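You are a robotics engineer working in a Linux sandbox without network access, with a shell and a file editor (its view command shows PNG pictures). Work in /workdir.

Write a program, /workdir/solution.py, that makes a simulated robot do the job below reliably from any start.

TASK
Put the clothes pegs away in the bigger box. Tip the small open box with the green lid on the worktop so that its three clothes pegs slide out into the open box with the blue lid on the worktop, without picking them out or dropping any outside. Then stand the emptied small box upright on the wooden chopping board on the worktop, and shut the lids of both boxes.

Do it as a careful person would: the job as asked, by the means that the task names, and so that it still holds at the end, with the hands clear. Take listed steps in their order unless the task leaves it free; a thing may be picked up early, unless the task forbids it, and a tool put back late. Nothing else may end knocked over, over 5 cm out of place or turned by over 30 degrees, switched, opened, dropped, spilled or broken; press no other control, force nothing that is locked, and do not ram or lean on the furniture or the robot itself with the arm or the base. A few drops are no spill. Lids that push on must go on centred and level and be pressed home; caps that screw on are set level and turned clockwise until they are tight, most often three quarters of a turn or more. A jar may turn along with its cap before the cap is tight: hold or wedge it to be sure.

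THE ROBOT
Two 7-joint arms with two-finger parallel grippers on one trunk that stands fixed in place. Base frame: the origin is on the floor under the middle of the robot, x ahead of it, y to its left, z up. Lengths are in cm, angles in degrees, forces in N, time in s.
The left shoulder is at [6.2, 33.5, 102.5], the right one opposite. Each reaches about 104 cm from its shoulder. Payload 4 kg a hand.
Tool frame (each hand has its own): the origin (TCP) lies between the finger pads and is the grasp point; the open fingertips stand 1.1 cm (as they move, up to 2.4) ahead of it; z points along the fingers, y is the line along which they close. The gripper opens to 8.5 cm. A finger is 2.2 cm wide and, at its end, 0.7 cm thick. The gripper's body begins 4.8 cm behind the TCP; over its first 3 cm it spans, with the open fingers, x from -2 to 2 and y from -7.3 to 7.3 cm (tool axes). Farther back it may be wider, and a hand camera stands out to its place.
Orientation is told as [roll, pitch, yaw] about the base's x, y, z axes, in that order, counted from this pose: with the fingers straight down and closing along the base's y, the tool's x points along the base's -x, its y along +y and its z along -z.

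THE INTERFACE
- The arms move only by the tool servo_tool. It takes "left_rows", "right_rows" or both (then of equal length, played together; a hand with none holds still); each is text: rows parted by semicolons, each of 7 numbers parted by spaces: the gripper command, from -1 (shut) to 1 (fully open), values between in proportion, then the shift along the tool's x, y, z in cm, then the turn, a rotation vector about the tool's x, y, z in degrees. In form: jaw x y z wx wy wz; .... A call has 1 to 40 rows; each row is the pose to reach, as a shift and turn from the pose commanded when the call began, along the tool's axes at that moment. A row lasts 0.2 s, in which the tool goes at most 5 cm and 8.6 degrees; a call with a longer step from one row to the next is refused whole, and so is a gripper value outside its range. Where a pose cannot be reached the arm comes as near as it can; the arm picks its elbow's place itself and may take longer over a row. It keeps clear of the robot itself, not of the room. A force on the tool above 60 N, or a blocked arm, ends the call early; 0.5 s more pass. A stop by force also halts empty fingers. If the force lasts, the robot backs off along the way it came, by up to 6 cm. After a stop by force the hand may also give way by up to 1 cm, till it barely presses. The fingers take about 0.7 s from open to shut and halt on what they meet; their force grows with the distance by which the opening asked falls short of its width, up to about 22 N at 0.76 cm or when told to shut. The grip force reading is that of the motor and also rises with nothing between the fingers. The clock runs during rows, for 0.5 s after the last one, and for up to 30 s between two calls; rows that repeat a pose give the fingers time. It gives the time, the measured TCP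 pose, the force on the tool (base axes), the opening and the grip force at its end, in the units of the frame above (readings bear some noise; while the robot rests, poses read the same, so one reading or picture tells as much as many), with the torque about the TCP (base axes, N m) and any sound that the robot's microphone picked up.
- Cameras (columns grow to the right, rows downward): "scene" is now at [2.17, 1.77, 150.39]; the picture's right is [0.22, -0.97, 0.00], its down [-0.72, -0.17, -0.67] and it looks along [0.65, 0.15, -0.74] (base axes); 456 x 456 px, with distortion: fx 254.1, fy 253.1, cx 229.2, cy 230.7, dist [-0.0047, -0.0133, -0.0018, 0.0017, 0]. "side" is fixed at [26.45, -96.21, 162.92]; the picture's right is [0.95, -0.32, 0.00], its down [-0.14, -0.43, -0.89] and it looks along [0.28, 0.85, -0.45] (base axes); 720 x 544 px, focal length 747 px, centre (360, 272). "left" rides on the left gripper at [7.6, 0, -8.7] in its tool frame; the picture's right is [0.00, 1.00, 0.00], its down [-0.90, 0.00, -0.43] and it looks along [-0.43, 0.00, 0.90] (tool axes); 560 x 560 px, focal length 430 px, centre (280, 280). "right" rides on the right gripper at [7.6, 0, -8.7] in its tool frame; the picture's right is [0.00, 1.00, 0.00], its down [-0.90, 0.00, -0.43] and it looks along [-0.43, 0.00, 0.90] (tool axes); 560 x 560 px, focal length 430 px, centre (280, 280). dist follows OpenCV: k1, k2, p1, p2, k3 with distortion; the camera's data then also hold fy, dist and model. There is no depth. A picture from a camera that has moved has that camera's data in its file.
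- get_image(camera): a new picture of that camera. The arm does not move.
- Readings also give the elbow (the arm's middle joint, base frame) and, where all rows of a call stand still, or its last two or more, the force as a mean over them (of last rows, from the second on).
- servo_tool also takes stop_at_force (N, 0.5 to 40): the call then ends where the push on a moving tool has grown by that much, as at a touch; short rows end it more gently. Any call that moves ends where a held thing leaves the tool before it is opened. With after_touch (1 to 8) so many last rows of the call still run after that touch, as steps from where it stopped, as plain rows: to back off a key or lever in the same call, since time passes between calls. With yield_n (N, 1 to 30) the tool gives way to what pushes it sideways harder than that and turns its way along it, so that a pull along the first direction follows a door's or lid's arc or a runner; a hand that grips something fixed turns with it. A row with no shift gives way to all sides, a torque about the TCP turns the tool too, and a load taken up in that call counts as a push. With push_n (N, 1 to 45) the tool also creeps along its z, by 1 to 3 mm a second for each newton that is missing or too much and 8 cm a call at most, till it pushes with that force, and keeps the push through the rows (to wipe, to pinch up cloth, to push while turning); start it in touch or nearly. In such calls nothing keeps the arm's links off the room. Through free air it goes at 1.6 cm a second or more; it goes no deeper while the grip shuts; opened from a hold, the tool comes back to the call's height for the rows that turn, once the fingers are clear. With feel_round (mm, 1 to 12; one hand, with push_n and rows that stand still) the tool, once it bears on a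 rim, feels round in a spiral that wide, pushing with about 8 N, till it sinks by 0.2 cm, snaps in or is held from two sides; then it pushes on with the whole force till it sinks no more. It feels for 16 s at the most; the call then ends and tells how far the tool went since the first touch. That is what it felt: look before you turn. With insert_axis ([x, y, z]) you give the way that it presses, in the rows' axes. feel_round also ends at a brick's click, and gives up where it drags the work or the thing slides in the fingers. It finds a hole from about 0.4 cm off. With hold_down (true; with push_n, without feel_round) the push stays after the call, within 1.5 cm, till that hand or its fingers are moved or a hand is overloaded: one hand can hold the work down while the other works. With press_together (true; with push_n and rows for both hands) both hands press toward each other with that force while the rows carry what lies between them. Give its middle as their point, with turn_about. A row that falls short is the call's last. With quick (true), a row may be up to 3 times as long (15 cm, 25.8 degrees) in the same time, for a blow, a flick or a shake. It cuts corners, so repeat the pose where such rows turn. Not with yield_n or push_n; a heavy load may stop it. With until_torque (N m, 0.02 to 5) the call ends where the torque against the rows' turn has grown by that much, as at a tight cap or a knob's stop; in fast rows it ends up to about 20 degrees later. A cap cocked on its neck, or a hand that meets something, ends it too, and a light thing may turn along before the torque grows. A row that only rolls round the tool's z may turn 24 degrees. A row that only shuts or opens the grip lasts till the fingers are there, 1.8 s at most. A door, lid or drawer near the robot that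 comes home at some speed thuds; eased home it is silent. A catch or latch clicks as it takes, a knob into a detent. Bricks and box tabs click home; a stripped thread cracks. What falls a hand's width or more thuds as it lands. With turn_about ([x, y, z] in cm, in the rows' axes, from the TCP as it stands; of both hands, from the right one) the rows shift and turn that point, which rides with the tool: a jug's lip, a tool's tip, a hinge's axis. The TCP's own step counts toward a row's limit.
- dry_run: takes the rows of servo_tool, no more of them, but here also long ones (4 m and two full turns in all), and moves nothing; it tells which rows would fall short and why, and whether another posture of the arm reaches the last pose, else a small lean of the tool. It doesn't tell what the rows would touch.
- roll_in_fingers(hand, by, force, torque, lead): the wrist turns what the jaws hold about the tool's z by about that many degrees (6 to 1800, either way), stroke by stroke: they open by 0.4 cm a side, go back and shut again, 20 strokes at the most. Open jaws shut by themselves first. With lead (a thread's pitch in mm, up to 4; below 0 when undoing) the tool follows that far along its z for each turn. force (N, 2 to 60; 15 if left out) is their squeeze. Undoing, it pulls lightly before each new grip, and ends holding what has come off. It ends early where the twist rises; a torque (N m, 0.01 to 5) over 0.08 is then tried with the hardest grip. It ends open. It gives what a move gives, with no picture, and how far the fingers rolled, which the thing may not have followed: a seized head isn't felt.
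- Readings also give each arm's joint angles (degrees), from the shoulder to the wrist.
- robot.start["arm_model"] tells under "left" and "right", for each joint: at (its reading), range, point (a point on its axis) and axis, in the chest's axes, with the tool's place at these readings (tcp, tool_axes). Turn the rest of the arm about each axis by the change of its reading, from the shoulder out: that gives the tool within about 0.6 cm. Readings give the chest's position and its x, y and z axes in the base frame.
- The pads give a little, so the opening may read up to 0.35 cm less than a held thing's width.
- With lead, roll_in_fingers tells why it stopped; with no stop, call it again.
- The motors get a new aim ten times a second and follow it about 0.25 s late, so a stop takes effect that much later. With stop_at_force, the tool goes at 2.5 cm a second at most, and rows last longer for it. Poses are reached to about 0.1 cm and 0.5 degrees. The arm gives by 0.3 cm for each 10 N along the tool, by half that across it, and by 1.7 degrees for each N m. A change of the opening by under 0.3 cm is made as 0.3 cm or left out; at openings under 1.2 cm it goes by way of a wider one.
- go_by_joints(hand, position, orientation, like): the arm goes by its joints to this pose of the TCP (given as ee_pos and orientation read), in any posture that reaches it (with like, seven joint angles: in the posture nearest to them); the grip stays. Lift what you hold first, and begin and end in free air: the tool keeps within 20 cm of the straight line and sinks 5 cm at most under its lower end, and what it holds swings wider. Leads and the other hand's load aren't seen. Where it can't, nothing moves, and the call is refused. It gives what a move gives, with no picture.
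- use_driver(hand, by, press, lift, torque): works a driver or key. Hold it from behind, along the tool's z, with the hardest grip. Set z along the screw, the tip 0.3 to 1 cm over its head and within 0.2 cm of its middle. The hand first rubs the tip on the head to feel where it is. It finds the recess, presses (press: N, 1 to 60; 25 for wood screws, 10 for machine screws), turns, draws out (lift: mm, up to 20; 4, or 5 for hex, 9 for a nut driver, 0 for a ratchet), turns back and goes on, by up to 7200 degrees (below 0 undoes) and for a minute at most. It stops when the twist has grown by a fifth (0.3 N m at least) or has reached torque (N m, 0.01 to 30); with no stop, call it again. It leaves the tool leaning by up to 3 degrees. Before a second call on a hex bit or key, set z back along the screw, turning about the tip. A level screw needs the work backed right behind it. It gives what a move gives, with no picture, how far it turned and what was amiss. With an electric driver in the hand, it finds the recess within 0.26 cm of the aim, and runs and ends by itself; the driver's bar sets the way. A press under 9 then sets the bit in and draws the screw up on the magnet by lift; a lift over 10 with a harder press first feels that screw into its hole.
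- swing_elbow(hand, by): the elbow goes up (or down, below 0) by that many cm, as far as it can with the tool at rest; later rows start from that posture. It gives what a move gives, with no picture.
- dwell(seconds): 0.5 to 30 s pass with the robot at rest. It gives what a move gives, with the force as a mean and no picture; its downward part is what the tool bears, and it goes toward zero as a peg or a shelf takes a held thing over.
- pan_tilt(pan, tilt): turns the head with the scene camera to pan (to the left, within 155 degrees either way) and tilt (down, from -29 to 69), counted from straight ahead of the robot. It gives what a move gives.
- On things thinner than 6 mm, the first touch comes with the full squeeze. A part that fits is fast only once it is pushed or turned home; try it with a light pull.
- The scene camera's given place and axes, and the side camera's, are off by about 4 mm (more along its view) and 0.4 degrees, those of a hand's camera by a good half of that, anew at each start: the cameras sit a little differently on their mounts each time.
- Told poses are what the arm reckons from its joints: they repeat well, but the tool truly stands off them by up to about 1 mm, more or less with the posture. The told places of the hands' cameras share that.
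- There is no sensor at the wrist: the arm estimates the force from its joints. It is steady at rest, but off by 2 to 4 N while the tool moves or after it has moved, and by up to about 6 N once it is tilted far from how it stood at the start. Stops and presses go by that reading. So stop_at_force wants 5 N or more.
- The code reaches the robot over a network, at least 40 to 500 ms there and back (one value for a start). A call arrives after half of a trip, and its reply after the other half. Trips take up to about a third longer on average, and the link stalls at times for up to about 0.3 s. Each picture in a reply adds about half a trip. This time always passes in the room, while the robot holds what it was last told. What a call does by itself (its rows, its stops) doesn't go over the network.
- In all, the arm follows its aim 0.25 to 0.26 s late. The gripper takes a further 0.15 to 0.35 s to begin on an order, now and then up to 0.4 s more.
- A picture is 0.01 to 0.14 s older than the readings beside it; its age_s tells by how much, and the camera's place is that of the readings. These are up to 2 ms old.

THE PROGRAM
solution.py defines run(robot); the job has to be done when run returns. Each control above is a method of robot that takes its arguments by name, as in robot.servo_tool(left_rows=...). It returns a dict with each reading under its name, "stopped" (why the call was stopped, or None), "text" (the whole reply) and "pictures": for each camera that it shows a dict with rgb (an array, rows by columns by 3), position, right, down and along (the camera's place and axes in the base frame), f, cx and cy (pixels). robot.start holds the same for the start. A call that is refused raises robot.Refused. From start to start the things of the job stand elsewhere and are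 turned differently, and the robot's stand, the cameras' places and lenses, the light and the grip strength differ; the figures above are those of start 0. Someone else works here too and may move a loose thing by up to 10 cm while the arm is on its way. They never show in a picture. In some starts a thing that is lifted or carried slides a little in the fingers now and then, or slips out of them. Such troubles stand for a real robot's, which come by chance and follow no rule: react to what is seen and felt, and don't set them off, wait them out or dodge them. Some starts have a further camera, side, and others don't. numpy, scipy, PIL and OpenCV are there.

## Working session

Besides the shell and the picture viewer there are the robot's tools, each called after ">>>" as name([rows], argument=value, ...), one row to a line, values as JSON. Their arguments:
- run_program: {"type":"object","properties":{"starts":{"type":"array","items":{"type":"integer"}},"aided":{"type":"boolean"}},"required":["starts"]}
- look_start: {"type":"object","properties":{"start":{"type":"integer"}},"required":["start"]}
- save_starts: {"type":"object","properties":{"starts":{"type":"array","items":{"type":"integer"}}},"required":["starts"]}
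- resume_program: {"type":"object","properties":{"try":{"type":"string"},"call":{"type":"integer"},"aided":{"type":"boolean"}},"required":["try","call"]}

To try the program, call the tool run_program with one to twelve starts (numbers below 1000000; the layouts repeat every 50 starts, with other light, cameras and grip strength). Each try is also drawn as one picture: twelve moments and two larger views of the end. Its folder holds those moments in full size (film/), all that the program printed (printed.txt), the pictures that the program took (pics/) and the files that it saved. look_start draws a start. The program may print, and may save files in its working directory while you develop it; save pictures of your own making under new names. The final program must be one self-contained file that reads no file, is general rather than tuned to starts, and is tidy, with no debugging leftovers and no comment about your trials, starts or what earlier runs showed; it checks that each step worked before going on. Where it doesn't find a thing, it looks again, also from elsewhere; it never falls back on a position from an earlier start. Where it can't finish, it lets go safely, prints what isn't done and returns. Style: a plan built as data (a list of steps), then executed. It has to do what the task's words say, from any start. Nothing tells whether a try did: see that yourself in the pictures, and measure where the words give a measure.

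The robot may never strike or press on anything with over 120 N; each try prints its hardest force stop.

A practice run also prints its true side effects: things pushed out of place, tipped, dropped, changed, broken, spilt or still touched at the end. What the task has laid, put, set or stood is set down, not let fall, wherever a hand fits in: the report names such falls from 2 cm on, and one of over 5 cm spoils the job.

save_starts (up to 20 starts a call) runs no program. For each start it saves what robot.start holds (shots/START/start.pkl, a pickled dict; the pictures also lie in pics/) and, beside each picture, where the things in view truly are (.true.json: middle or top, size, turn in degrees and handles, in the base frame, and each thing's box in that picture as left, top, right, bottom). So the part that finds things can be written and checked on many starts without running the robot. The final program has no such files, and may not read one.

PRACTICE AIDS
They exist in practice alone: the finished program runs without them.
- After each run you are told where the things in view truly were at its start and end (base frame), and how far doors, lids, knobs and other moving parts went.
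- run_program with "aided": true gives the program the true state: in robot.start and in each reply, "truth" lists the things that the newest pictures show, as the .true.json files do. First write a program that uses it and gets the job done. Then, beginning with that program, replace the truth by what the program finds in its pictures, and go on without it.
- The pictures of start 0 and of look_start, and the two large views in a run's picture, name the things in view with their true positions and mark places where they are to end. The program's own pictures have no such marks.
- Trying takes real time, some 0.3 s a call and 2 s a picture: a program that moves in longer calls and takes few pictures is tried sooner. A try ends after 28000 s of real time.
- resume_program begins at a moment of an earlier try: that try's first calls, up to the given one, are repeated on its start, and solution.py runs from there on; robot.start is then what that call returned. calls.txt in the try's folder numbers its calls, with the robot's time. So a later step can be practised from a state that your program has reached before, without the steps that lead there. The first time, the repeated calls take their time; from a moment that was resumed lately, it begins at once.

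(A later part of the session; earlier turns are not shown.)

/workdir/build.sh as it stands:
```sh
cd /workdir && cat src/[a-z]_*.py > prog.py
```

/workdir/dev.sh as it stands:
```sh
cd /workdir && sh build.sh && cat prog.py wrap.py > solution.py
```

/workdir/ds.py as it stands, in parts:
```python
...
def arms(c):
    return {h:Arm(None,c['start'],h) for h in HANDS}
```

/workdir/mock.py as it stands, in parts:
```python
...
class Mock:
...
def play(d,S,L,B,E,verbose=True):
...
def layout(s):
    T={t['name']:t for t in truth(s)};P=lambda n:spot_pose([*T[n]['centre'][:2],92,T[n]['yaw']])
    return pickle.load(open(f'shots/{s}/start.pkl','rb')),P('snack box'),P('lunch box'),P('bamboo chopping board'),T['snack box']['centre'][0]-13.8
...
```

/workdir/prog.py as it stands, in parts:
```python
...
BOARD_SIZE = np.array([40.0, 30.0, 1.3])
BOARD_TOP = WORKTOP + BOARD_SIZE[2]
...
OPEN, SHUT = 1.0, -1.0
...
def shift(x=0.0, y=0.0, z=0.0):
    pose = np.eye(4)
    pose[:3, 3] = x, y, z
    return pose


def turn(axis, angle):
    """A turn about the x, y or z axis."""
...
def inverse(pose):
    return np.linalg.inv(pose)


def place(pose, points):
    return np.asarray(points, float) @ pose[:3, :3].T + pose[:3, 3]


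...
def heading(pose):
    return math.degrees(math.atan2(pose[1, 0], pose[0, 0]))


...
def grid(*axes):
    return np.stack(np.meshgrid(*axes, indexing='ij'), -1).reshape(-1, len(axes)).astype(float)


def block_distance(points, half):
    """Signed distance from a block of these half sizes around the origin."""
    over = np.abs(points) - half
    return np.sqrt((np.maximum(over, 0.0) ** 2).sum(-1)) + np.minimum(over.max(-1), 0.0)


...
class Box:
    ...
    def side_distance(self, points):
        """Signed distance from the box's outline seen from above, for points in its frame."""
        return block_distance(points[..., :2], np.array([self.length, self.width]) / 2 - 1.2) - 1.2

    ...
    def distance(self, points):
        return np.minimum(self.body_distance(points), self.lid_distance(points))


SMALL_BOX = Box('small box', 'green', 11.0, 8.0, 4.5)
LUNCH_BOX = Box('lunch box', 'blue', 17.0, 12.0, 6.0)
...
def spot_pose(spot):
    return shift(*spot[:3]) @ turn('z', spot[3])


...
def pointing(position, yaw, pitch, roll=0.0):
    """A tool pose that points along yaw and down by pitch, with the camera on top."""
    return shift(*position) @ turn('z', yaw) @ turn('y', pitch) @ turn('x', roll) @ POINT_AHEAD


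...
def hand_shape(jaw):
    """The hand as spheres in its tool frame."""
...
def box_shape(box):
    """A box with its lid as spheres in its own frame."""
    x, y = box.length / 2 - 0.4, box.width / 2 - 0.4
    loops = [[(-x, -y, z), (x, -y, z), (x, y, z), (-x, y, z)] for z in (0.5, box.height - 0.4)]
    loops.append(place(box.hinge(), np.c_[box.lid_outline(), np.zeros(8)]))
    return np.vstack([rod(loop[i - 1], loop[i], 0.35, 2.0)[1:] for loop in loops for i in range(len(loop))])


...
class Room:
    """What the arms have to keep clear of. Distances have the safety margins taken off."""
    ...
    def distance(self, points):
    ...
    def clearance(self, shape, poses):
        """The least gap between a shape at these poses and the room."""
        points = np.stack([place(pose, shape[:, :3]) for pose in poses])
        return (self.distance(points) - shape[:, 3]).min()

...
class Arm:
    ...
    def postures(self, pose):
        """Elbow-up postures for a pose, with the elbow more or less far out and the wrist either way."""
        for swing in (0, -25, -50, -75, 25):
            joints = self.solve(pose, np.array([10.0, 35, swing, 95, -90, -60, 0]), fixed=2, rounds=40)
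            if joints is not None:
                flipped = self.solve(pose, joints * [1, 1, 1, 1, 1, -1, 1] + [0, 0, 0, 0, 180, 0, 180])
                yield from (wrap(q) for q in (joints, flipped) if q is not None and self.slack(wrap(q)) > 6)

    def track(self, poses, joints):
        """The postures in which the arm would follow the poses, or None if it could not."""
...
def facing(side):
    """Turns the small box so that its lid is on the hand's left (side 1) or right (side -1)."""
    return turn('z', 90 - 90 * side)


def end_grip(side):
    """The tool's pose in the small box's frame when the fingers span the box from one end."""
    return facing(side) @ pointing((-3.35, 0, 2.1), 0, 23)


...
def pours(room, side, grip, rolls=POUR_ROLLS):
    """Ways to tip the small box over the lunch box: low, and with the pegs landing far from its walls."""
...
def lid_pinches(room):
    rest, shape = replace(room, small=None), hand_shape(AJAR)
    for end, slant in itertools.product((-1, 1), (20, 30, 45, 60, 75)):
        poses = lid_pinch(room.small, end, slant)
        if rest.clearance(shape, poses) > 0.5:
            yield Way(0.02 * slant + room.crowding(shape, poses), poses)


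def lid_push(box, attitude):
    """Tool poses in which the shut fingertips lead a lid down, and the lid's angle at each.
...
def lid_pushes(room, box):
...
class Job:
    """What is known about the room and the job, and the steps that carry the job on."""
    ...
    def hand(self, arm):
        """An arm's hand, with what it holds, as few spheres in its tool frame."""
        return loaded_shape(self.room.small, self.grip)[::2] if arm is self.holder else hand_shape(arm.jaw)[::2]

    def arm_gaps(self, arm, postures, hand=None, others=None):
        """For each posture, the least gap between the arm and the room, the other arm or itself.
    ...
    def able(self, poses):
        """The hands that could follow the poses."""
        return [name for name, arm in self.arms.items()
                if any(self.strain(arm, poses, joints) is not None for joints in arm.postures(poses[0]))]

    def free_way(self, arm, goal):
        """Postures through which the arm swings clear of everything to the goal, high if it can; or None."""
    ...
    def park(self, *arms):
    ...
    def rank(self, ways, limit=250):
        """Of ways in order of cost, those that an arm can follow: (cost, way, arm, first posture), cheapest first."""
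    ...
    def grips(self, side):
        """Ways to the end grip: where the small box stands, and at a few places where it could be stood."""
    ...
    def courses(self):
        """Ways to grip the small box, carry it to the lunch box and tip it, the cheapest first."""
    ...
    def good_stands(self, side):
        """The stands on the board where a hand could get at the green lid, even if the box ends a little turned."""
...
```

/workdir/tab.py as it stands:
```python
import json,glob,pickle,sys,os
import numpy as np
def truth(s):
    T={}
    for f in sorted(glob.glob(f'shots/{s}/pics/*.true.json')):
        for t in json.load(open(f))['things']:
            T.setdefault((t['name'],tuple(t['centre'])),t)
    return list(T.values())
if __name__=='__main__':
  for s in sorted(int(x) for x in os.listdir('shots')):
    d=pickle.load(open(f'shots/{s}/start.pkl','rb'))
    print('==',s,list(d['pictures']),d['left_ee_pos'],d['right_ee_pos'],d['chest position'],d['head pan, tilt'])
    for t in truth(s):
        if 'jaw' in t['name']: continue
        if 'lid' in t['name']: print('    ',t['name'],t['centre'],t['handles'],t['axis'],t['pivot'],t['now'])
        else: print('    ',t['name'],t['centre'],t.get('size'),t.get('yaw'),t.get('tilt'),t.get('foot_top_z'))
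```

```bash
cd /workdir; grep -l "from mock\|import mock" *.py; for f in $(grep -l "from mock\|import mock" *.py); do echo "== $f"; head -c 1500 $f; done; python3 - <<'EOF'
from mock import *
for s in range(40):
    d,S,L,B,E=layout(s)
    f=lambda P:'(%5.1f %5.1f %4.0f)'%(P[0,3]-E,P[1,3],heading(P))
    print(s,'E%.1f'%E,f(S),f(L),f(B),'side' in d['pictures'])
EOF
```

```text
dbg.py
t19.py
== dbg.py
from mock import *
def setup(s):
    d,S,L,B,E=layout(s)
    r=Mock(d);job=Job(r);r.job=job;job.room=Room(E,B,replace(SMALL_BOX,pose=S),replace(LUNCH_BOX,pose=L))
    job.park(*job.arms.values());return job
def why(job,w):
    for a in job.arms.values():
        for q in a.postures(w.poses[0]):
            k=next((k for k in range(2,len(w.poses)+1) if a.track(w.poses[:k],q) is None),None)
            tr=a.track(w.poses[:k-1] if k else w.poses,q)
            if abs(q[2]+25)<1: print('     ',a.name,q,k,len(w.poses),tr[-1],round(job.arm_gaps(a,tr).min(),1))
if __name__=='__main__':
  for s in map(int,sys.argv[1:]):
    job=setup(s);room=job.room
    rk=job.rank(job.courses());w=rk[0][1];print(s,round(rk[0][0],1),rk[0][2].name,w.detail[0],room.small.position,w.detail[1][:3,3],round(heading(w.detail[1])),'best direct',[round(r[0],1) for r in rk if r[1].detail[1] is None][:1])
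    ws=list(rim_moves(room,w.detail[1]));print('   n',len(ws))
    for x in ws[:1]: why(job,x)
== t19.py
from mock import *
d,S,L,B,E=layout(16)
class J(Job):
    pass
r=Mock(d);j=J(r);r.job=j;j.room=Room(E,B,replace(SMALL_BOX,pose=S),replace(LUNCH_BOX,pose=L))
j.park(*j.arms.values())
for yaw in (-30,-15,0,15,25,30,35,40,44,45,45.6,47,50,60,75):
    j.room.small=replace(SMALL_BOX,pose=spot_pose([63,28.4,93.3,yaw]))
    ws=list(lid_pinches(j.room));rk=j.rank(sorted(ws))
    print(yaw,len(ws),[(round(c,1),round(w.cost,1),a.name[0]) for c,w,a,q in rk[:6]],len(rk))
0 E43.2 ( 13.8   5.0    0) ( 37.2 -10.3  156) ( 16.6  32.5 -171) True
1 E33.2 ( 13.8   5.0    0) ( 17.3 -18.3  166) ( 17.1  44.0 -109) True
2 E33.2 ( 13.8  -5.0    0) ( 38.4 -24.7 -168) ( 17.9  42.7    1) True
3 E33.2 ( 13.8   0.0    0) ( 34.5 -16.0   56) ( 10.5  40.7  -90) True
4 E38.2 ( 13.8   0.0    0) ( 30.0 -17.7   59) ( 17.0  43.5  -27) True
5 E38.2 ( 13.8  -5.0    0) (  5.7 -23.1   67) ( 19.0  25.7    6) True
6 E38.2 ( 13.8   0.0    0) ( 39.4 -18.8  149) ( 16.1  39.8 -120) True
7 E38.2 ( 13.8  -5.0    0) ( 34.0 -21.8  155) ( 21.2  42.5   -7) True
8 E38.2 ( 13.8   0.0    0) ( 21.2 -31.1  146) ( 16.7  37.9  161) True
9 E38.2 ( 13.8   5.0    0) ( 27.9 -17.5  -11) ( 20.5  34.2 -169) True
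10 E33.2 ( 13.8   0.0    0) ( 12.6 -26.3  131) ( 21.4  37.0 -105) True
11 E33.2 ( 13.8   0.0    0) ( 37.2 -20.9 -170) ( 13.6  31.0  -97) True
12 E33.2 ( 13.8   0.0    0) ( 13.4 -34.0  -30) ( 15.7  44.5   -5) True
13 E38.2 ( 13.8   0.0    0) ( 37.5 -16.8 -121) ( 19.3  42.3  -13) True
14 E43.2 ( 13.8   5.0    0) ( 12.8 -33.3 -155) ( 19.4  47.5   87) True
15 E33.2 ( 13.8  -5.0    0) ( 43.1 -24.1  -33) ( 17.9  32.4 -146) True
16 E43.2 ( 13.8   0.0    0) ( 10.8 -17.2   13) ( 19.6  27.9   89) True
17 E33.2 ( 13.8   5.0    0) (  6.3 -32.7  106) ( 18.4  46.8  170) True
18 E33.2 ( 13.8   5.0    0) ( 36.3  -4.7   41) ( 18.7  44.3   65) True
19 E38.2 ( 13.8   0.0    0) ( 15.6 -12.0  178) ( 18.8  42.8  -13) True
20 E33.2 ( 13.8   5.0    0) ( 33.7 -16.0  147) ( 20.1  51.7    1) True
21 E43.2 ( 13.8   0.0    0) ( 26.9 -22.4  -83) ( 11.9  33.2   95) True
22 E38.2 ( 13.8   5.0    0) ( 31.2  -0.8   30) ( 16.1  38.6  157) True
23 E38.2 ( 13.8   0.0    0) ( 25.9 -18.5   27) ( 14.7  35.9  173) True
24 E33.2 ( 13.8   5.0    0) ( 25.1 -30.7   82) ( 15.8  36.3 -175) True
25 E43.2 ( 13.8   0.0    0) ( 14.8 -37.1 -139) ( 21.4  39.0 -111) True
26 E43.2 ( 13.8   0.0    0) ( 25.6 -14.3   -7) ( 17.4  40.0  -18) True
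27 E33.2 ( 13.8   0.0    0) ( 26.1 -37.0  -36) ( 16.8  39.0  -85) True
28 E38.2 ( 13.8   0.0    0) ( 23.0 -22.6 -124) ( 17.5  39.8  -77) True
29 E43.2 ( 13.8  -5.0    0) ( 31.6  -8.0 -147) ( 19.7  32.5  111) True
30 E43.2 ( 13.8   5.0    0) ( 21.3 -25.8  125) ( 24.7  43.8   83) True
31 E38.2 ( 13.8   0.0    0) (  6.2 -37.5   91) ( 20.2  42.9 -170) True
32 E38.2 ( 13.8  -5.0    0) ( 36.8 -17.6   37) ( 13.8  25.8  104) True
33 E43.2 ( 13.8  -5.0    0) (  9.4 -26.8 -177) ( 16.5  22.3    2) True
34 E43.2 ( 13.8   0.0    0) ( 12.1 -16.4  128) ( 24.9  31.2   88) True
35 E33.2 ( 13.8   5.0    0) ( 24.6 -14.1  -62) ( 18.3  32.0   88) True
36 E43.2 ( 13.8   5.0    0) ( 23.4 -26.7  -53) ( 15.9  38.4  -64) True
37 E43.2 ( 13.8   5.0    0) ( 17.9 -15.2  139) ( 13.2  41.8   77) True
38 E38.2 ( 13.8   0.0    0) ( 23.7 -12.3 -177) ( 17.8  28.9   94) True
39 E38.2 ( 13.8   5.0    0) ( 12.7 -31.8  108) ( 16.0  38.3 -168) True
```

```bash
cd /workdir; cat > mc.py <<'EOF'
from mock import *
import traceback
base={s:layout(s) for s in range(40)}
def rnd(seed):
    g=np.random.default_rng(seed)
    d,S,L0,B,E=base[int(g.integers(40))]
    B=shift(*g.normal(0,1.0,2))@B@turn('z',g.normal(0,5))
    sm=replace(SMALL_BOX,pose=S)
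    while True:
        x,y=g.uniform(5,43),g.uniform(-39,-2)
        if not 12<np.hypot(x-13.8,y)<40: continue
        lu=replace(LUNCH_BOX,pose=spot_pose([E+x,S[1,3]+y,92,g.uniform(0,360)]))
        P=place(lu.pose,box_shape(lu)[:,:3])
        if sm.distance(P).min()<1.0 or lu.distance(place(S,box_shape(sm)[:,:3])).min()<1: continue
        if sm.side_distance(place(inverse(S),P)).min()<1: continue
        if block_distance(place(inverse(B),P)[:,:2],BOARD_SIZE[:2]/2).min()<0: continue
        if P[:,0].max()>E+52 or P[P[:,2]<93,0].min()<E-3: continue
        return d,S,lu.pose,B,E
if __name__=='__main__':
  for s in range(int(sys.argv[1]),int(sys.argv[2]),int(sys.argv[3])):
    d,S,L,B,E=rnd(s);f=lambda P:'(%.1f %.1f %.0f)'%(P[0,3]-E,P[1,3],heading(P))
    try: ok,msg=play(d,S,L,B,E)
    except Exception: ok,msg=False,traceback.format_exc()
    print(s,'OK' if ok else 'FAIL','E%.0f'%E,f(S),f(L),f(B),msg,flush=True)
EOF
export OMP_NUM_THREADS=1 OPENBLAS_NUM_THREADS=1; sh dev.sh; nohup python3 mc.py 0 200 2 > /tmp/mc0.txt 2>&1 &
cd /workdir; OMP_NUM_THREADS=1 OPENBLAS_NUM_THREADS=1 nohup python3 mc.py 1 200 2 > /tmp/mc1.txt 2>&1 &
sleep 570; cat /tmp/mc0.txt /tmp/mc1.txt | grep -c OK;  cat /tmp/mc0.txt /tmp/mc1.txt | grep -A3 FAIL | cut -c1-250
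```

```text
44
35 FAIL E38 (13.8 0.0 0) (8.7 -39.0 163) (17.8 44.7 -23) 86s n121 grip:l c6.9 y0 p23 h7 | POUR c7.5 z7.3 s12 | put 1.2 | grip:l c0.0 y-45 p23 h1 | put 1.2 | grip:l c0.0 y-45 p23 h1 | put 1.2 | grip:l c0.0 y-45 p23 h1 | put 1.2 | grip:l c0.0 y-45 p23 
     shut the small box: no arm can reach the green lid
     Not done: stand the small box on the board; shut the small box; shut the lunch box; take the hands away and check.
```

```bash
sleep 575; cat /tmp/mc0.txt /tmp/mc1.txt | grep -c OK;  cat /tmp/mc0.txt /tmp/mc1.txt | grep -B1 '^     ' | cut -c1-330
```

```text
85
35 FAIL E38 (13.8 0.0 0) (8.7 -39.0 163) (17.8 44.7 -23) 86s n121 grip:l c6.9 y0 p23 h7 | POUR c7.5 z7.3 s12 | put 1.2 | grip:l c0.0 y-45 p23 h1 | put 1.2 | grip:l c0.0 y-45 p23 h1 | put 1.2 | grip:l c0.0 y-45 p23 h1 | put 1.2 | grip:l c0.0 y-45 p23 h1 | put 1.2 | grip:l c0.0 y-45 p23 h1 | put 1.2 | grip:l c0.0 y-45 p23 h1 | put
     shut the small box: no arm can reach the green lid
     Not done: stand the small box on the board; shut the small box; shut the lunch box; take the hands away and check.
```

```bash
cd /workdir; cat > d35.py <<'EOF'
from mc import *
d,S,L,B,E=rnd(int(sys.argv[1]))
r=Mock(d);j=Job(r);r.job=j;j.room=Room(E,B,replace(SMALL_BOX,pose=S),replace(LUNCH_BOX,pose=L))
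j.park(*j.arms.values())
for side in (1,-1):
  for cost,pose in itertools.islice(j.good_stands(side),6):
    j.room.small=replace(SMALL_BOX,pose=pose)
    ws=list(lid_pinches(j.room));rk=j.rank(sorted(ws))
    print(side,round(cost,1),pose[:3,3],round(heading(pose)),len(ws),[(round(c,1),a.name[0],j.free_way(a,q) is not None,round(j.arm_gaps(a,[q],j.hand(a))[0,0],1)) for c,w,a,q in rk[:12]],len(rk),flush=True)
EOF
OMP_NUM_THREADS=1 python3 d35.py 35
```

```text
1 0.0 [56.  44.7 93.3] 15 8 [(np.float64(1.4), 'l', True, np.float64(6.9)), (np.float64(1.4), 'l', True, np.float64(6.9)), (np.float64(1.5), 'l', True, np.float64(6.9)), (np.float64(1.5), 'l', True, np.float64(6.9)), (np.float64(1.8), 'l', True, np.float64(6.9))] 5
1 0.3 [56.  44.7 93.3] 0 8 [(np.float64(1.7), 'l', True, np.float64(7.1)), (np.float64(1.8), 'l', True, np.float64(7.1)), (np.float64(1.9), 'l', True, np.float64(7.1)), (np.float64(2.0), 'l', True, np.float64(6.9)), (np.float64(2.1), 'l', True, np.float64(6.9)), (np.float64(2.2), 'l', True, np.float64(6.9)), (np.float64(2.2), 'l', True, np.float64(7.1)), (np.float64(2.3), 'l', True, np.float64(6.9)), (np.float64(2.4), 'l', True, np.float64(6.9)), (np.float64(2.6), 'l', True, np.float64(7.1))] 10
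1 0.3 [56.  44.7 93.3] 30 8 [(np.float64(1.8), 'l', True, np.float64(6.9)), (np.float64(2.4), 'l', True, np.float64(6.9)), (np.float64(2.5), 'l', True, np.float64(7.1)), (np.float64(3.4), 'l', True, np.float64(6.9)), (np.float64(3.5), 'l', True, np.float64(7.1)), (np.float64(3.7), 'l', True, np.float64(6.9)), (np.float64(4.4), 'l', True, np.float64(7.1))] 7
1 0.6 [56.  44.7 93.3] -15 8 [(np.float64(3.3), 'l', True, np.float64(6.8)), (np.float64(3.4), 'l', True, np.float64(6.8)), (np.float64(3.7), 'l', True, np.float64(6.7)), (np.float64(3.8), 'l', True, np.float64(6.8)), (np.float64(4.5), 'l', True, np.float64(6.8)), (np.float64(4.6), 'l', True, np.float64(6.9)), (np.float64(5.1), 'l', True, np.float64(6.9))] 7
1 0.6 [56.  44.7 93.3] 45 9 [(np.float64(3.1), 'l', True, np.float64(6.9)), (np.float64(5.1), 'l', True, np.float64(6.9)), (np.float64(6.2), 'l', True, np.float64(6.8)), (np.float64(6.4), 'l', True, np.float64(6.8))] 4
1 0.9 [56.  44.7 93.3] 60 7 [(np.float64(0.9), 'r', True, np.float64(5.2)), (np.float64(0.9), 'r', True, np.float64(6.9)), (np.float64(1.2), 'r', True, np.float64(6.9)), (np.float64(1.2), 'r', True, np.float64(6.8)), (np.float64(1.3), 'r', True, np.float64(6.8)), (np.float64(1.3), 'r', True, np.float64(6.8)), (np.float64(1.3), 'r', True, np.float64(4.4)), (np.float64(1.6), 'r', True, np.float64(6.9)), (np.float64(1.6), 'r', True, np.float64(6.8)), (np.float64(1.8), 'r', True, np.float64(6.9)), (np.float64(2.2), 'r', True, np.float64(5.2)), (np.float64(2.6), 'r', True, np.float64(3.3))] 32
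-1 0.0 [56.  44.7 93.3] -165 8 [(np.float64(1.8), 'l', True, np.float64(6.9)), (np.float64(1.8), 'l', True, np.float64(6.9)), (np.float64(1.9), 'l', True, np.float64(6.9)), (np.float64(1.9), 'l', True, np.float64(6.9)), (np.float64(1.9), 'l', True, np.float64(6.9)), (np.float64(1.9), 'l', True, np.float64(6.9)), (np.float64(2.0), 'l', True, np.float64(6.8)), (np.float64(2.0), 'l', True, np.float64(6.8)), (np.float64(2.2), 'l', True, np.float64(6.8)), (np.float64(2.6), 'l', True, np.float64(6.8)), (np.float64(4.0), 'l', True, np.float64(6.8)), (np.float64(4.1), 'l', True, np.float64(6.8))] 14
-1 0.3 [56.  44.7 93.3] 180 8 [(np.float64(1.7), 'l', True, np.float64(6.9)), (np.float64(1.8), 'l', True, np.float64(6.9)), (np.float64(1.9), 'l', True, np.float64(7.1)), (np.float64(2.0), 'l', True, np.float64(7.1)), (np.float64(2.0), 'l', True, np.float64(7.1)), (np.float64(2.2), 'l', True, np.float64(6.9)), (np.float64(2.5), 'l', True, np.float64(5.0)), (np.float64(3.2), 'l', True, np.float64(7.1)), (np.float64(3.7), 'l', True, np.float64(6.9)), (np.float64(4.3), 'l', True, np.float64(7.1)), (np.float64(4.8), 'l', True, np.float64(6.8))] 11
-1 0.3 [56.  44.7 93.3] -150 8 [(np.float64(2.6), 'l', True, np.float64(6.9)), (np.float64(3.3), 'l', True, np.float64(6.9)), (np.float64(3.5), 'l', True, np.float64(6.9)), (np.float64(3.5), 'l', True, np.float64(6.9)), (np.float64(3.6), 'l', True, np.float64(1.6)), (np.float64(3.9), 'l', True, np.float64(6.9)), (np.float64(4.2), 'l', True, np.float64(1.6)), (np.float64(4.2), 'l', True, np.float64(6.9)), (np.float64(4.4), 'l', True, np.float64(6.9)), (np.float64(4.9), 'l', True, np.float64(1.6)), (np.float64(6.1), 'l', True, np.float64(1.6)), (np.float64(6.3), 'l', True, np.float64(1.6))] 12
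-1 0.6 [56.  44.7 93.3] 165 8 [(np.float64(2.7), 'l', True, np.float64(6.9)), (np.float64(3.8), 'l', True, np.float64(7.1)), (np.float64(3.8), 'l', True, np.float64(7.1)), (np.float64(4.5), 'l', True, np.float64(7.1)), (np.float64(4.9), 'l', True, np.float64(6.9))] 5
-1 0.6 [56.  44.7 93.3] -135 7 [(np.float64(2.1), 'r', True, np.float64(6.9)), (np.float64(2.2), 'r', True, np.float64(6.9)), (np.float64(2.5), 'r', True, np.float64(6.9)), (np.float64(2.6), 'r', True, np.float64(6.9)), (np.float64(6.0), 'l', True, np.float64(3.1)), (np.float64(6.2), 'l', True, np.float64(3.1))] 6
-1 0.9 [56.  44.7 93.3] 150 8 [(np.float64(3.4), 'l', True, np.float64(5.9)), (np.float64(3.6), 'l', True, np.float64(6.8)), (np.float64(4.0), 'l', True, np.float64(5.9)), (np.float64(4.1), 'l', True, np.float64(6.8)), (np.float64(4.1), 'l', True, np.float64(6.8)), (np.float64(4.2), 'l', True, np.float64(6.8)), (np.float64(4.2), 'l', True, np.float64(6.8)), (np.float64(4.8), 'l', True, np.float64(6.9)), (np.float64(5.4), 'l', True, np.float64(6.9))] 9
```

```bash
cd /workdir; pgrep -fa mc.py; cat /tmp/mc0.txt /tmp/mc1.txt | grep -c OK;  cat /tmp/mc0.txt /tmp/mc1.txt | grep -B1 '^     ' | cut -c1-230; cat > d35.py <<'EOF'
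from mc import *
d,S,L,B,E=rnd(int(sys.argv[1]))
r=Mock(d);j=Job(r);r.job=j;j.room=Room(E,B,replace(SMALL_BOX,pose=S),replace(LUNCH_BOX,pose=L))
j.park(*j.arms.values())
for side in (1,-1):
  for yaw in (-53,-49,-47,-45,-43,-41,-37,-30):
    pose=shift(*B[:2,3],BOARD_TOP)@turn('z',yaw)@facing(side)
    j.room.small=replace(SMALL_BOX,pose=pose)
    ws=list(lid_pinches(j.room));rk=j.rank(sorted(ws))
    print(side,yaw,len(ws),[(round(float(c),1),round(float(w.cost),1),a.name[0]) for c,w,a,q in rk[:6]],len(rk),flush=True)
EOF
OMP_NUM_THREADS=1 python3 d35.py 35
```

```text
125
112 FAIL E38 (13.8 -5.0 0) (7.9 -25.6 -62) (22.1 41.9 -6) 116s n135 grip:l c4.4 y0 p23 h7 | POUR c4.4 z10.1 s4 | put 0.9 | grip:l c0.0 y-30 p23 h1 | put 0.9 | grip:l c0.0 y-30 p23 h1 | put 0.9 | grip:l c0.0 y-30 p23 h1 | put 0.9 |
     shut the small box: no arm can reach the green lid
     Not done: stand the small box on the board; shut the small box; shut the lunch box; take the hands away and check.
--
122 FAIL E43 (13.8 0.0 0) (36.3 -20.3 -82) (24.4 31.2 93) 12s n65 grip:r c5.8 y0 p23 h5 | POUR c5.8 z7.3 s12 | put 0.0 | green:l c1.2 y-21 p52 h6 | green:l c0.0 y-30 p62 h1
     shut the lunch box: no arm can reach the blue lid
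     Not done: shut the lunch box; take the hands away and check.
--
128 FAIL E38 (13.8 0.0 0) (8.0 -17.3 -29) (15.9 39.0 -74) 15s n6 
     take the small box: no arm can take the small box and go on with it
     Not done: find the boxes and the board; take the small box; tip the pegs into the lunch box; stand the small box on the board; see that the pegs lie in the lunch box; shut the small box; shut the lunch box; take the hands awa
--
35 FAIL E38 (13.8 0.0 0) (8.7 -39.0 163) (17.8 44.7 -23) 86s n121 grip:l c6.9 y0 p23 h7 | POUR c7.5 z7.3 s12 | put 1.2 | grip:l c0.0 y-45 p23 h1 | put 1.2 | grip:l c0.0 y-45 p23 h1 | put 1.2 | grip:l c0.0 y-45 p23 h1 | put 1.2 | g
     shut the small box: no arm can reach the green lid
     Not done: stand the small box on the board; shut the small box; shut the lunch box; take the hands away and check.
--
79 FAIL E38 (13.8 0.0 0) (8.3 -34.3 172) (16.3 43.9 -30) 100s n119 grip:l c7.2 y0 p23 h7 | POUR c7.2 z7.3 s12 | put 1.2 | grip:l c0.0 y-45 p23 h1 | put 1.2 | grip:l c0.0 y-45 p23 h1 | put 1.2 | grip:l c0.0 y-45 p23 h1 | put 1.2 | 
     shut the small box: no arm can reach the green lid
     Not done: stand the small box on the board; shut the small box; shut the lunch box; take the hands away and check.
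--
97 FAIL E38 (13.8 -5.0 0) (19.3 -41.4 -164) (20.2 25.3 1) 16s n76 grip:l c6.3 y0 p23 h7 | POUR c6.2 z7.3 s12 | put 0.3 | green:r c0.4 y21 p18 h11 | green:l c0.0 y-30 p62 h2
     shut the lunch box: no arm can reach the blue lid
     Not done: shut the lunch box; take the hands away and check.
1 -53 4 [] 0
1 -49 5 [(5.5, 0.9, 'l'), (5.6, 0.9, 'l'), (6.3, 0.9, 'l')] 3
1 -47 5 [(5.6, 0.9, 'l'), (5.6, 0.9, 'l')] 2
1 -45 7 [] 0
1 -43 7 [] 0
1 -41 7 [(3.9, 0.4, 'l'), (4.4, 0.4, 'l'), (4.4, 0.4, 'l'), (4.6, 0.4, 'l'), (4.6, 0.4, 'l'), (5.2, 0.6, 'l')] 12
1 -37 7 [(3.7, 0.4, 'l'), (4.0, 0.4, 'l'), (4.2, 0.4, 'l'), (4.2, 0.4, 'l'), (4.3, 0.4, 'l'), (4.5, 0.4, 'l')] 6
1 -30 8 [] 0
-1 -53 8 [] 0
-1 -49 9 [(2.6, 0.4, 'l'), (3.1, 0.4, 'l'), (3.3, 0.4, 'l'), (4.1, 0.4, 'l'), (4.3, 0.4, 'l'), (5.3, 0.4, 'l')] 7
-1 -47 9 [(2.5, 0.4, 'l'), (3.0, 0.4, 'l'), (3.0, 0.4, 'l'), (3.4, 0.4, 'l'), (4.3, 0.4, 'l'), (4.6, 0.4, 'l')] 6
-1 -45 9 [(2.5, 0.4, 'l'), (2.9, 0.4, 'l'), (3.0, 0.4, 'l'), (3.0, 0.4, 'l'), (3.7, 0.6, 'l'), (3.9, 0.4, 'l')] 14
-1 -43 8 [(2.4, 0.4, 'l'), (2.8, 0.4, 'l'), (2.9, 0.4, 'l'), (2.9, 0.4, 'l'), (3.2, 0.4, 'l'), (3.7, 0.6, 'l')] 18
-1 -41 8 [(2.2, 0.4, 'l'), (2.7, 0.4, 'l'), (2.7, 0.4, 'l'), (2.7, 0.4, 'l'), (2.9, 0.4, 'l'), (3.6, 0.6, 'l')] 18
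-1 -37 8 [(3.1, 0.4, 'l'), (3.1, 0.4, 'l'), (3.2, 0.4, 'l'), (3.4, 0.4, 'l'), (3.8, 0.6, 'l'), (3.8, 0.4, 'l')] 19
-1 -30 8 [(3.4, 0.9, 'l'), (3.6, 0.9, 'l'), (4.0, 0.9, 'l'), (4.1, 0.6, 'l'), (4.1, 0.9, 'l'), (4.2, 0.6, 'l')] 9
```

```bash
cd /workdir; cat > dB.py <<'EOF'
from mc import *
for seed in map(int,sys.argv[1:]):
  d,S,L,B,E=rnd(seed)
  r=Mock(d);j=Job(r);r.job=j;j.room=Room(E,B,replace(SMALL_BOX,pose=shift(*B[:2,3],BOARD_TOP),lid=0),replace(LUNCH_BOX,pose=L))
  j.park(*j.arms.values())
  ws=sorted(lid_pushes(j.room,j.room.lunch));print(seed,L[:3,3],heading(L),len(ws),len(j.rank(ws)))
  for w in ws[:40]:
    z=w.poses[0][:3,2];o=[]
    for a in j.arms.values():
        for q in a.postures(w.poses[0]):
            tr=a.track(w.poses,q)
            if tr is None:
                k=next((k for k in range(2,len(w.poses)+1) if a.track(w.poses[:k],q) is None),None);o.append(f'{a.name[0]}T{k}')
            else: o.append(f'{a.name[0]}G%.1f'%j.arm_gaps(a,tr)[:,0].min())
    print('  c%.1f y%.0f p%.0f'%(w.cost,math.degrees(math.atan2(z[1],z[0])),-math.degrees(math.asin(z[2]))),w.poses[0][:3,3],len(w.poses),*o)
EOF
OMP_NUM_THREADS=1 python3 dB.py 122 97
```

```text
122 [ 79.5 -20.3  92. ] -81.89425622282715 6 0
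  c4.1 y-75 p32 [ 93.9 -12.4 113.4] 21
  c6.4 y-60 p32 [ 92.6 -12.9 114.1] 21
  c7.8 y-45 p32 [ 91.3 -13.9 114.9] 21
  c7.9 y60 p32 [ 92.5 -23.1 114.9] 21
  c8.2 y-30 p32 [ 90.2 -15.1 115.4] 21
  c8.2 y45 p32 [ 91.2 -22.2 115.4] 21 rT2 rT2 rT2 rT2 rT2 rT2 rT2 rT2 rT2
97 [ 57.5 -41.4  92. ] -163.8401743983853 0 0
```

```bash
cd /workdir; cat > dB2.py <<'EOF'
from mc import *
for seed in map(int,sys.argv[1:]):
  d,S,L,B,E=rnd(seed)
  r=Mock(d);j=Job(r);r.job=j;j.room=room=Room(E,B,replace(SMALL_BOX,pose=shift(*B[:2,3],BOARD_TOP),lid=0),replace(LUNCH_BOX,pose=L))
  j.park(*j.arms.values());box=room.lunch
  shape = hand_shape(SHUT);knuckles = shape[shape[:, 2] < -0.9];rest=replace(room,lunch=None)
  print(seed,L[:3,3],heading(L))
  for yaw, pitch, roll in grid(range(-75, 76, 15), (22,32, 36,40,45, 50, 62, 76), (0, -35, 35, -70, 70)):
        attitude = pointing((0, 0, 0), yaw, pitch, roll)
        poses, angles, wrist = lid_push(box, attitude)
        if wrist<30: continue
        entry = shift(z=max(2.0, 0.3 * box.width - 0.03 * wrist)) @ poses[0] @ shift(z=-5)
        path = [entry, *poses, shift(z=4) @ poses[-1] @ shift(z=-3)]
        c=rest.clearance(shape, path[::3]);c2=rest.clearance(shape,path[1::3])
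        spare = min((replace(box, lid=angle).distance(place(pose, knuckles[:, :3])) - knuckles[:, 3]).min()
                    for pose, angle in list(zip(poses, angles))[1::2])
        if spare>-0.3 and c2>-2:
            ab=j.able(path);ab2=j.able(path[1:])
            if ab or ab2: print(yaw,pitch,roll,'wrist %.0f clear %.1f %.1f spare %.1f'%(wrist,c,c2,spare),ab,ab2)
EOF
OMP_NUM_THREADS=1 python3 dB2.py 122 97; cat /tmp/mc0.txt /tmp/mc1.txt | grep -c OK;  cat /tmp/mc0.txt /tmp/mc1.txt | grep -B1 '^     ' | grep -v "Not done" | cut -c1-150
```

```text
122 [ 79.5 -20.3  92. ] -81.89425622282715
-15.0 32.0 0.0 wrist 34 clear 1.6 4.9 spare 0.3 [] ['right']
-15.0 32.0 -35.0 wrist 34 clear 1.6 4.9 spare 0.1 [] ['right']
-15.0 32.0 35.0 wrist 34 clear 1.6 4.9 spare 0.2 [] ['right']
-15.0 32.0 -70.0 wrist 34 clear 1.7 5.0 spare 0.1 [] ['right']
-15.0 32.0 70.0 wrist 34 clear 2.0 5.3 spare -0.1 ['right'] ['right']
-15.0 36.0 0.0 wrist 38 clear -0.8 2.8 spare 0.4 [] ['right']
-15.0 36.0 -35.0 wrist 38 clear -0.9 2.7 spare 0.1 [] ['right']
-15.0 36.0 35.0 wrist 38 clear -0.9 2.8 spare 0.2 [] ['right']
-15.0 36.0 -70.0 wrist 38 clear -0.8 2.8 spare 0.2 [] ['right']
-15.0 36.0 70.0 wrist 38 clear -0.4 3.2 spare -0.0 [] ['right']
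0.0 32.0 0.0 wrist 32 clear 2.2 5.5 spare 0.3 ['right'] ['right']
0.0 32.0 -35.0 wrist 32 clear 2.1 5.3 spare 0.3 ['right'] ['right']
0.0 32.0 35.0 wrist 32 clear 2.1 5.3 spare 0.3 ['right'] ['right']
0.0 32.0 -70.0 wrist 32 clear 2.3 5.5 spare 0.3 ['right'] ['right']
0.0 32.0 70.0 wrist 32 clear 2.4 5.6 spare 0.2 ['right'] ['right']
0.0 36.0 0.0 wrist 36 clear -0.1 3.2 spare 0.4 [] ['right']
0.0 36.0 -35.0 wrist 36 clear -0.2 3.1 spare 0.4 [] ['right']
0.0 36.0 35.0 wrist 36 clear -0.2 3.1 spare 0.4 [] ['right']
0.0 36.0 -70.0 wrist 36 clear -0.0 3.3 spare 0.3 [] ['right']
0.0 36.0 70.0 wrist 36 clear 0.1 3.4 spare 0.2 [] ['right']
15.0 32.0 0.0 wrist 32 clear 1.6 5.0 spare 0.3 [] ['right']
15.0 32.0 -35.0 wrist 32 clear 1.5 4.8 spare 0.3 [] ['right']
15.0 32.0 35.0 wrist 32 clear 1.5 4.8 spare 0.3 [] ['right']
15.0 32.0 -70.0 wrist 32 clear 1.8 5.1 spare 0.2 [] ['right']
15.0 32.0 70.0 wrist 32 clear 1.7 5.0 spare 0.3 [] ['right']
15.0 36.0 0.0 wrist 36 clear -0.8 2.8 spare 0.4 [] ['right']
15.0 36.0 -35.0 wrist 36 clear -1.0 2.7 spare 0.4 [] ['right']
15.0 36.0 35.0 wrist 36 clear -1.0 2.7 spare 0.4 [] ['right']
15.0 36.0 -70.0 wrist 36 clear -0.7 3.0 spare 0.2 [] ['right']
15.0 36.0 70.0 wrist 36 clear -0.8 2.9 spare 0.3 [] ['right']
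30.0 32.0 0.0 wrist 34 clear 0.4 4.0 spare 0.3 [] ['right']
30.0 32.0 -35.0 wrist 34 clear 0.4 4.0 spare 0.2 [] ['right']
30.0 32.0 35.0 wrist 34 clear 0.3 4.0 spare 0.1 [] ['right']
30.0 32.0 -70.0 wrist 34 clear 0.7 4.4 spare -0.1 [] ['right']
30.0 32.0 70.0 wrist 34 clear 0.4 4.1 spare 0.1 [] ['right']
30.0 36.0 0.0 wrist 38 clear -1.6 2.1 spare 0.4 [] ['right']
30.0 36.0 -35.0 wrist 38 clear -1.6 2.1 spare 0.2 [] ['right']
30.0 36.0 35.0 wrist 38 clear -1.6 2.1 spare 0.2 [] ['right']
30.0 36.0 -70.0 wrist 38 clear -1.2 2.5 spare -0.0 [] ['right']
30.0 36.0 70.0 wrist 38 clear -1.5 2.2 spare 0.2 [] ['right']
97 [ 57.5 -41.4  92. ] -163.8401743983853
-75.0 32.0 -35.0 wrist 32 clear -1.5 -1.4 spare 0.3 ['right'] ['right']
-60.0 32.0 -35.0 wrist 33 clear -2.4 -1.5 spare 0.3 ['right'] ['right']
-60.0 32.0 35.0 wrist 33 clear -1.3 -1.8 spare 0.2 ['right'] ['right']
-60.0 32.0 -70.0 wrist 33 clear -2.1 -2.0 spare 0.1 ['right'] ['right']
-30.0 32.0 -35.0 wrist 41 clear -1.0 -1.8 spare -0.2 ['right'] ['right']
-30.0 32.0 35.0 wrist 41 clear -2.1 -1.4 spare -0.2 ['right'] ['right']
-15.0 32.0 35.0 wrist 50 clear -1.1 -1.5 spare 0.1 ['right'] ['right']
30.0 32.0 -70.0 wrist 111 clear -2.0 -1.9 spare -0.2 ['right'] ['right']
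45.0 22.0 -35.0 wrist 140 clear -0.1 0.8 spare 0.2 ['right'] ['right']
45.0 32.0 -35.0 wrist 128 clear -2.4 -1.0 spare -0.0 ['right'] ['right']
45.0 32.0 -70.0 wrist 128 clear -3.2 -1.7 spare 0.3 ['right'] ['right']
45.0 36.0 -35.0 wrist 124 clear -3.1 -1.8 spare 0.1 ['right'] ['right']
45.0 36.0 -70.0 wrist 124 clear -3.8 -1.8 spare 0.7 ['right'] ['right']
60.0 22.0 -35.0 wrist 150 clear -1.6 -0.7 spare 0.5 [] ['right']
132
112 FAIL E38 (13.8 -5.0 0) (7.9 -25.6 -62) (22.1 41.9 -6) 116s n135 grip:l c4.4 y0 p23 h7 | POUR c4.4 z10.1 s4 | put 0.9 | grip:l c0.0 y-30 p23 h1 | p
     shut the small box: no arm can reach the green lid
--
122 FAIL E43 (13.8 0.0 0) (36.3 -20.3 -82) (24.4 31.2 93) 12s n65 grip:r c5.8 y0 p23 h5 | POUR c5.8 z7.3 s12 | put 0.0 | green:l c1.2 y-21 p52 h6 | gr
     shut the lunch box: no arm can reach the blue lid
--
128 FAIL E38 (13.8 0.0 0) (8.0 -17.3 -29) (15.9 39.0 -74) 15s n6 
     take the small box: no arm can take the small box and go on with it
--
35 FAIL E38 (13.8 0.0 0) (8.7 -39.0 163) (17.8 44.7 -23) 86s n121 grip:l c6.9 y0 p23 h7 | POUR c7.5 z7.3 s12 | put 1.2 | grip:l c0.0 y-45 p23 h1 | put
     shut the small box: no arm can reach the green lid
--
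79 FAIL E38 (13.8 0.0 0) (8.3 -34.3 172) (16.3 43.9 -30) 100s n119 grip:l c7.2 y0 p23 h7 | POUR c7.2 z7.3 s12 | put 1.2 | grip:l c0.0 y-45 p23 h1 | pu
     shut the small box: no arm can reach the green lid
--
97 FAIL E38 (13.8 -5.0 0) (19.3 -41.4 -164) (20.2 25.3 1) 16s n76 grip:l c6.3 y0 p23 h7 | POUR c6.2 z7.3 s12 | put 0.3 | green:r c0.4 y21 p18 h11 | gr
     shut the lunch box: no arm can reach the blue lid
```

```bash
cd /workdir; cat > dC.py <<'EOF'
from mc import *
for seed in map(int,sys.argv[1:]):
  d,S,L,B,E=rnd(seed)
  r=Mock(d);j=Job(r);r.job=j;j.room=room=Room(E,B,replace(SMALL_BOX,pose=S),replace(LUNCH_BOX,pose=L))
  j.park(*j.arms.values())
  print(seed,L[:3,3],heading(L))
  for side in (1,-1):
    for g in j.grips(side): print(' side',side,'grip',g.cost,g.hands,None if g.detail is None else (g.detail[:2,3],round(heading(g.detail))))
    for p in pours(room,side,end_grip(side)):
        z=p.poses[0][:3,2];print(' side',side,'pour %.1f yaw %.0f'%(p.cost,math.degrees(math.atan2(z[1],z[0]))),j.able(p.poses))
  cs=list(j.courses());print(len(cs))
  for w in cs[:12]:
    o=[]
    for a in (j.arms[h] for h in w.hands):
        for q in a.postures(w.poses[0]):
            tr=a.track(w.poses,q)
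            if tr is None:
                k=next((k for k in range(2,len(w.poses)+1) if a.track(w.poses[:k],q) is None),None);o.append(f'{a.name[0]}T{k}')
            else: o.append(f'{a.name[0]}G%.1f'%j.arm_gaps(a,tr)[:,0].min())
    print('  c%.1f'%w.cost,len(w.poses),*o)
EOF
OMP_NUM_THREADS=1 python3 dC.py 128; grep -ah "way reach the blue" runs/0[23]*/log.txt | sed -E 's/.*(c[0-9.]+ yaw.*) [0-9.]+s/\1/' | sort -k1.2 -n | uniq -c | tail -12
```

```text
128 [ 46.2 -17.3  92. ] -28.590363581436797
 side 1 pour 3.8 yaw -30 ['right', 'left']
 side 1 pour 4.6 yaw -30 ['right', 'left']
 side 1 pour 5.2 yaw 60 []
 side 1 pour 5.5 yaw -20 ['left']
 side 1 pour 5.9 yaw 70 ['right']
 side 1 pour 6.2 yaw 60 []
 side 1 pour 6.2 yaw -30 ['right', 'left']
 side 1 pour 6.4 yaw -20 ['left']
 side 1 pour 6.8 yaw 60 []
 side 1 pour 6.9 yaw 70 ['right']
 side 1 pour 7.0 yaw 50 []
 side 1 pour 7.1 yaw 50 []
 side 1 pour 7.3 yaw 40 []
 side 1 pour 7.5 yaw -10 ['left']
 side 1 pour 7.6 yaw 80 ['right']
 side 1 pour 7.7 yaw -20 ['left']
 side 1 pour 7.8 yaw 50 []
 side 1 pour 7.8 yaw -40 ['right', 'left']
 side 1 pour 7.9 yaw 80 ['right']
 side 1 pour 8.0 yaw 30 []
 side 1 pour 8.2 yaw -10 []
 side 1 pour 8.3 yaw -40 ['right', 'left']
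 side 1 pour 8.3 yaw 30 []
 side 1 pour 8.4 yaw 90 ['right']
 side 1 pour 8.5 yaw 70 ['right']
 side 1 pour 8.5 yaw 40 []
 side 1 pour 8.6 yaw 0 []
 side 1 pour 8.8 yaw 20 []
 side 1 pour 8.8 yaw 20 []
 side 1 pour 8.9 yaw -10 []
 side 1 pour 9.1 yaw 0 []
 side 1 pour 9.1 yaw -40 ['right', 'left']
 side 1 pour 9.1 yaw 10 []
 side 1 pour 9.3 yaw 10 []
 side 1 pour 9.5 yaw 0 []
 side 1 pour 9.5 yaw 10 []
 side 1 pour 9.7 yaw 20 []
 side 1 pour 13.2 yaw -50 []
 side 1 pour 13.3 yaw -50 ['left']
 side 1 pour 13.6 yaw -50 ['right', 'left']
 side 1 pour 16.9 yaw -60 ['left']
 side 1 pour 17.1 yaw -60 ['right', 'left']
 side 1 pour 17.9 yaw -60 ['left']
 side 1 pour 18.7 yaw -70 ['left']
 side 1 pour 19.2 yaw -70 ['left']
 side 1 pour 19.4 yaw -80 ['left']
 side 1 pour 19.8 yaw -80 ['left']
 side 1 pour 20.2 yaw -90 ['left']
 side 1 pour 20.4 yaw -90 ['left']
 side -1 pour 5.0 yaw 60 []
 side -1 pour 5.7 yaw 50 []
 side -1 pour 5.8 yaw 60 []
 side -1 pour 6.3 yaw 40 []
 side -1 pour 6.5 yaw 70 []
 side -1 pour 6.7 yaw 50 []
 side -1 pour 6.7 yaw 70 ['right']
 side -1 pour 6.9 yaw 60 []
 side -1 pour 7.4 yaw 40 []
 side -1 pour 7.5 yaw 70 []
 side -1 pour 7.7 yaw 80 ['right']
 side -1 pour 8.1 yaw 30 []
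 side -1 pour 8.1 yaw 30 []
 side -1 pour 8.3 yaw 80 ['right']
 side -1 pour 8.4 yaw -30 ['left']
 side -1 pour 8.5 yaw 80 ['right']
 side -1 pour 9.3 yaw -30 ['right', 'left']
 side -1 pour 9.8 yaw -20 ['left']
 side -1 pour 10.4 yaw -20 ['left']
 side -1 pour 10.5 yaw -30 ['right', 'left']
 side -1 pour 10.6 yaw -10 []
 side -1 pour 11.0 yaw 20 []
 side -1 pour 11.8 yaw -0 []
 side -1 pour 11.9 yaw 10 []
 side -1 pour 12.1 yaw -20 ['left']
 side -1 pour 12.1 yaw -40 ['right', 'left']
 side -1 pour 12.2 yaw -10 []
 side -1 pour 12.5 yaw 20 []
 side -1 pour 12.5 yaw -40 ['right', 'left']
 side -1 pour 12.8 yaw -0 []
 side -1 pour 13.1 yaw -40 ['left']
 side -1 pour 13.4 yaw 10 []
 side -1 pour 13.9 yaw -10 []
 side -1 pour 15.8 yaw -0 []
 side -1 pour 16.2 yaw -50 ['left']
 side -1 pour 17.2 yaw -50 ['left']
 side -1 pour 17.5 yaw -60 ['left']
 side -1 pour 17.6 yaw -70 ['left']
 side -1 pour 18.3 yaw -50 ['left']
 side -1 pour 18.6 yaw -60 ['left']
 side -1 pour 19.4 yaw -60 ['left']
 side -1 pour 19.4 yaw -70 ['left']
 side -1 pour 20.1 yaw -70 ['left']
 side -1 pour 20.2 yaw -80 ['left']
 side -1 pour 20.4 yaw -90 ['left']
 side -1 pour 21.7 yaw -90 ['left']
 side -1 pour 21.9 yaw -80 ['left']
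0
      1 c3.2 yaw 0 pitch 40
      1 c3.6 yaw -60 pitch 32
      1 c3.7 yaw -60 pitch 32
      1 c3.9 yaw 15 pitch 50
      1 c4.2 yaw -60 pitch 32
      1 c4.3 yaw -45 pitch 32
      1 c4.4 yaw 15 pitch 40
      1 c4.9 yaw -45 pitch 32
      1 c4.9 yaw -45 pitch 50
      1 c5.8 yaw 15 pitch 32
      1 c7.0 yaw 0 pitch 40
      1 c8.3 yaw 0 pitch 32
```

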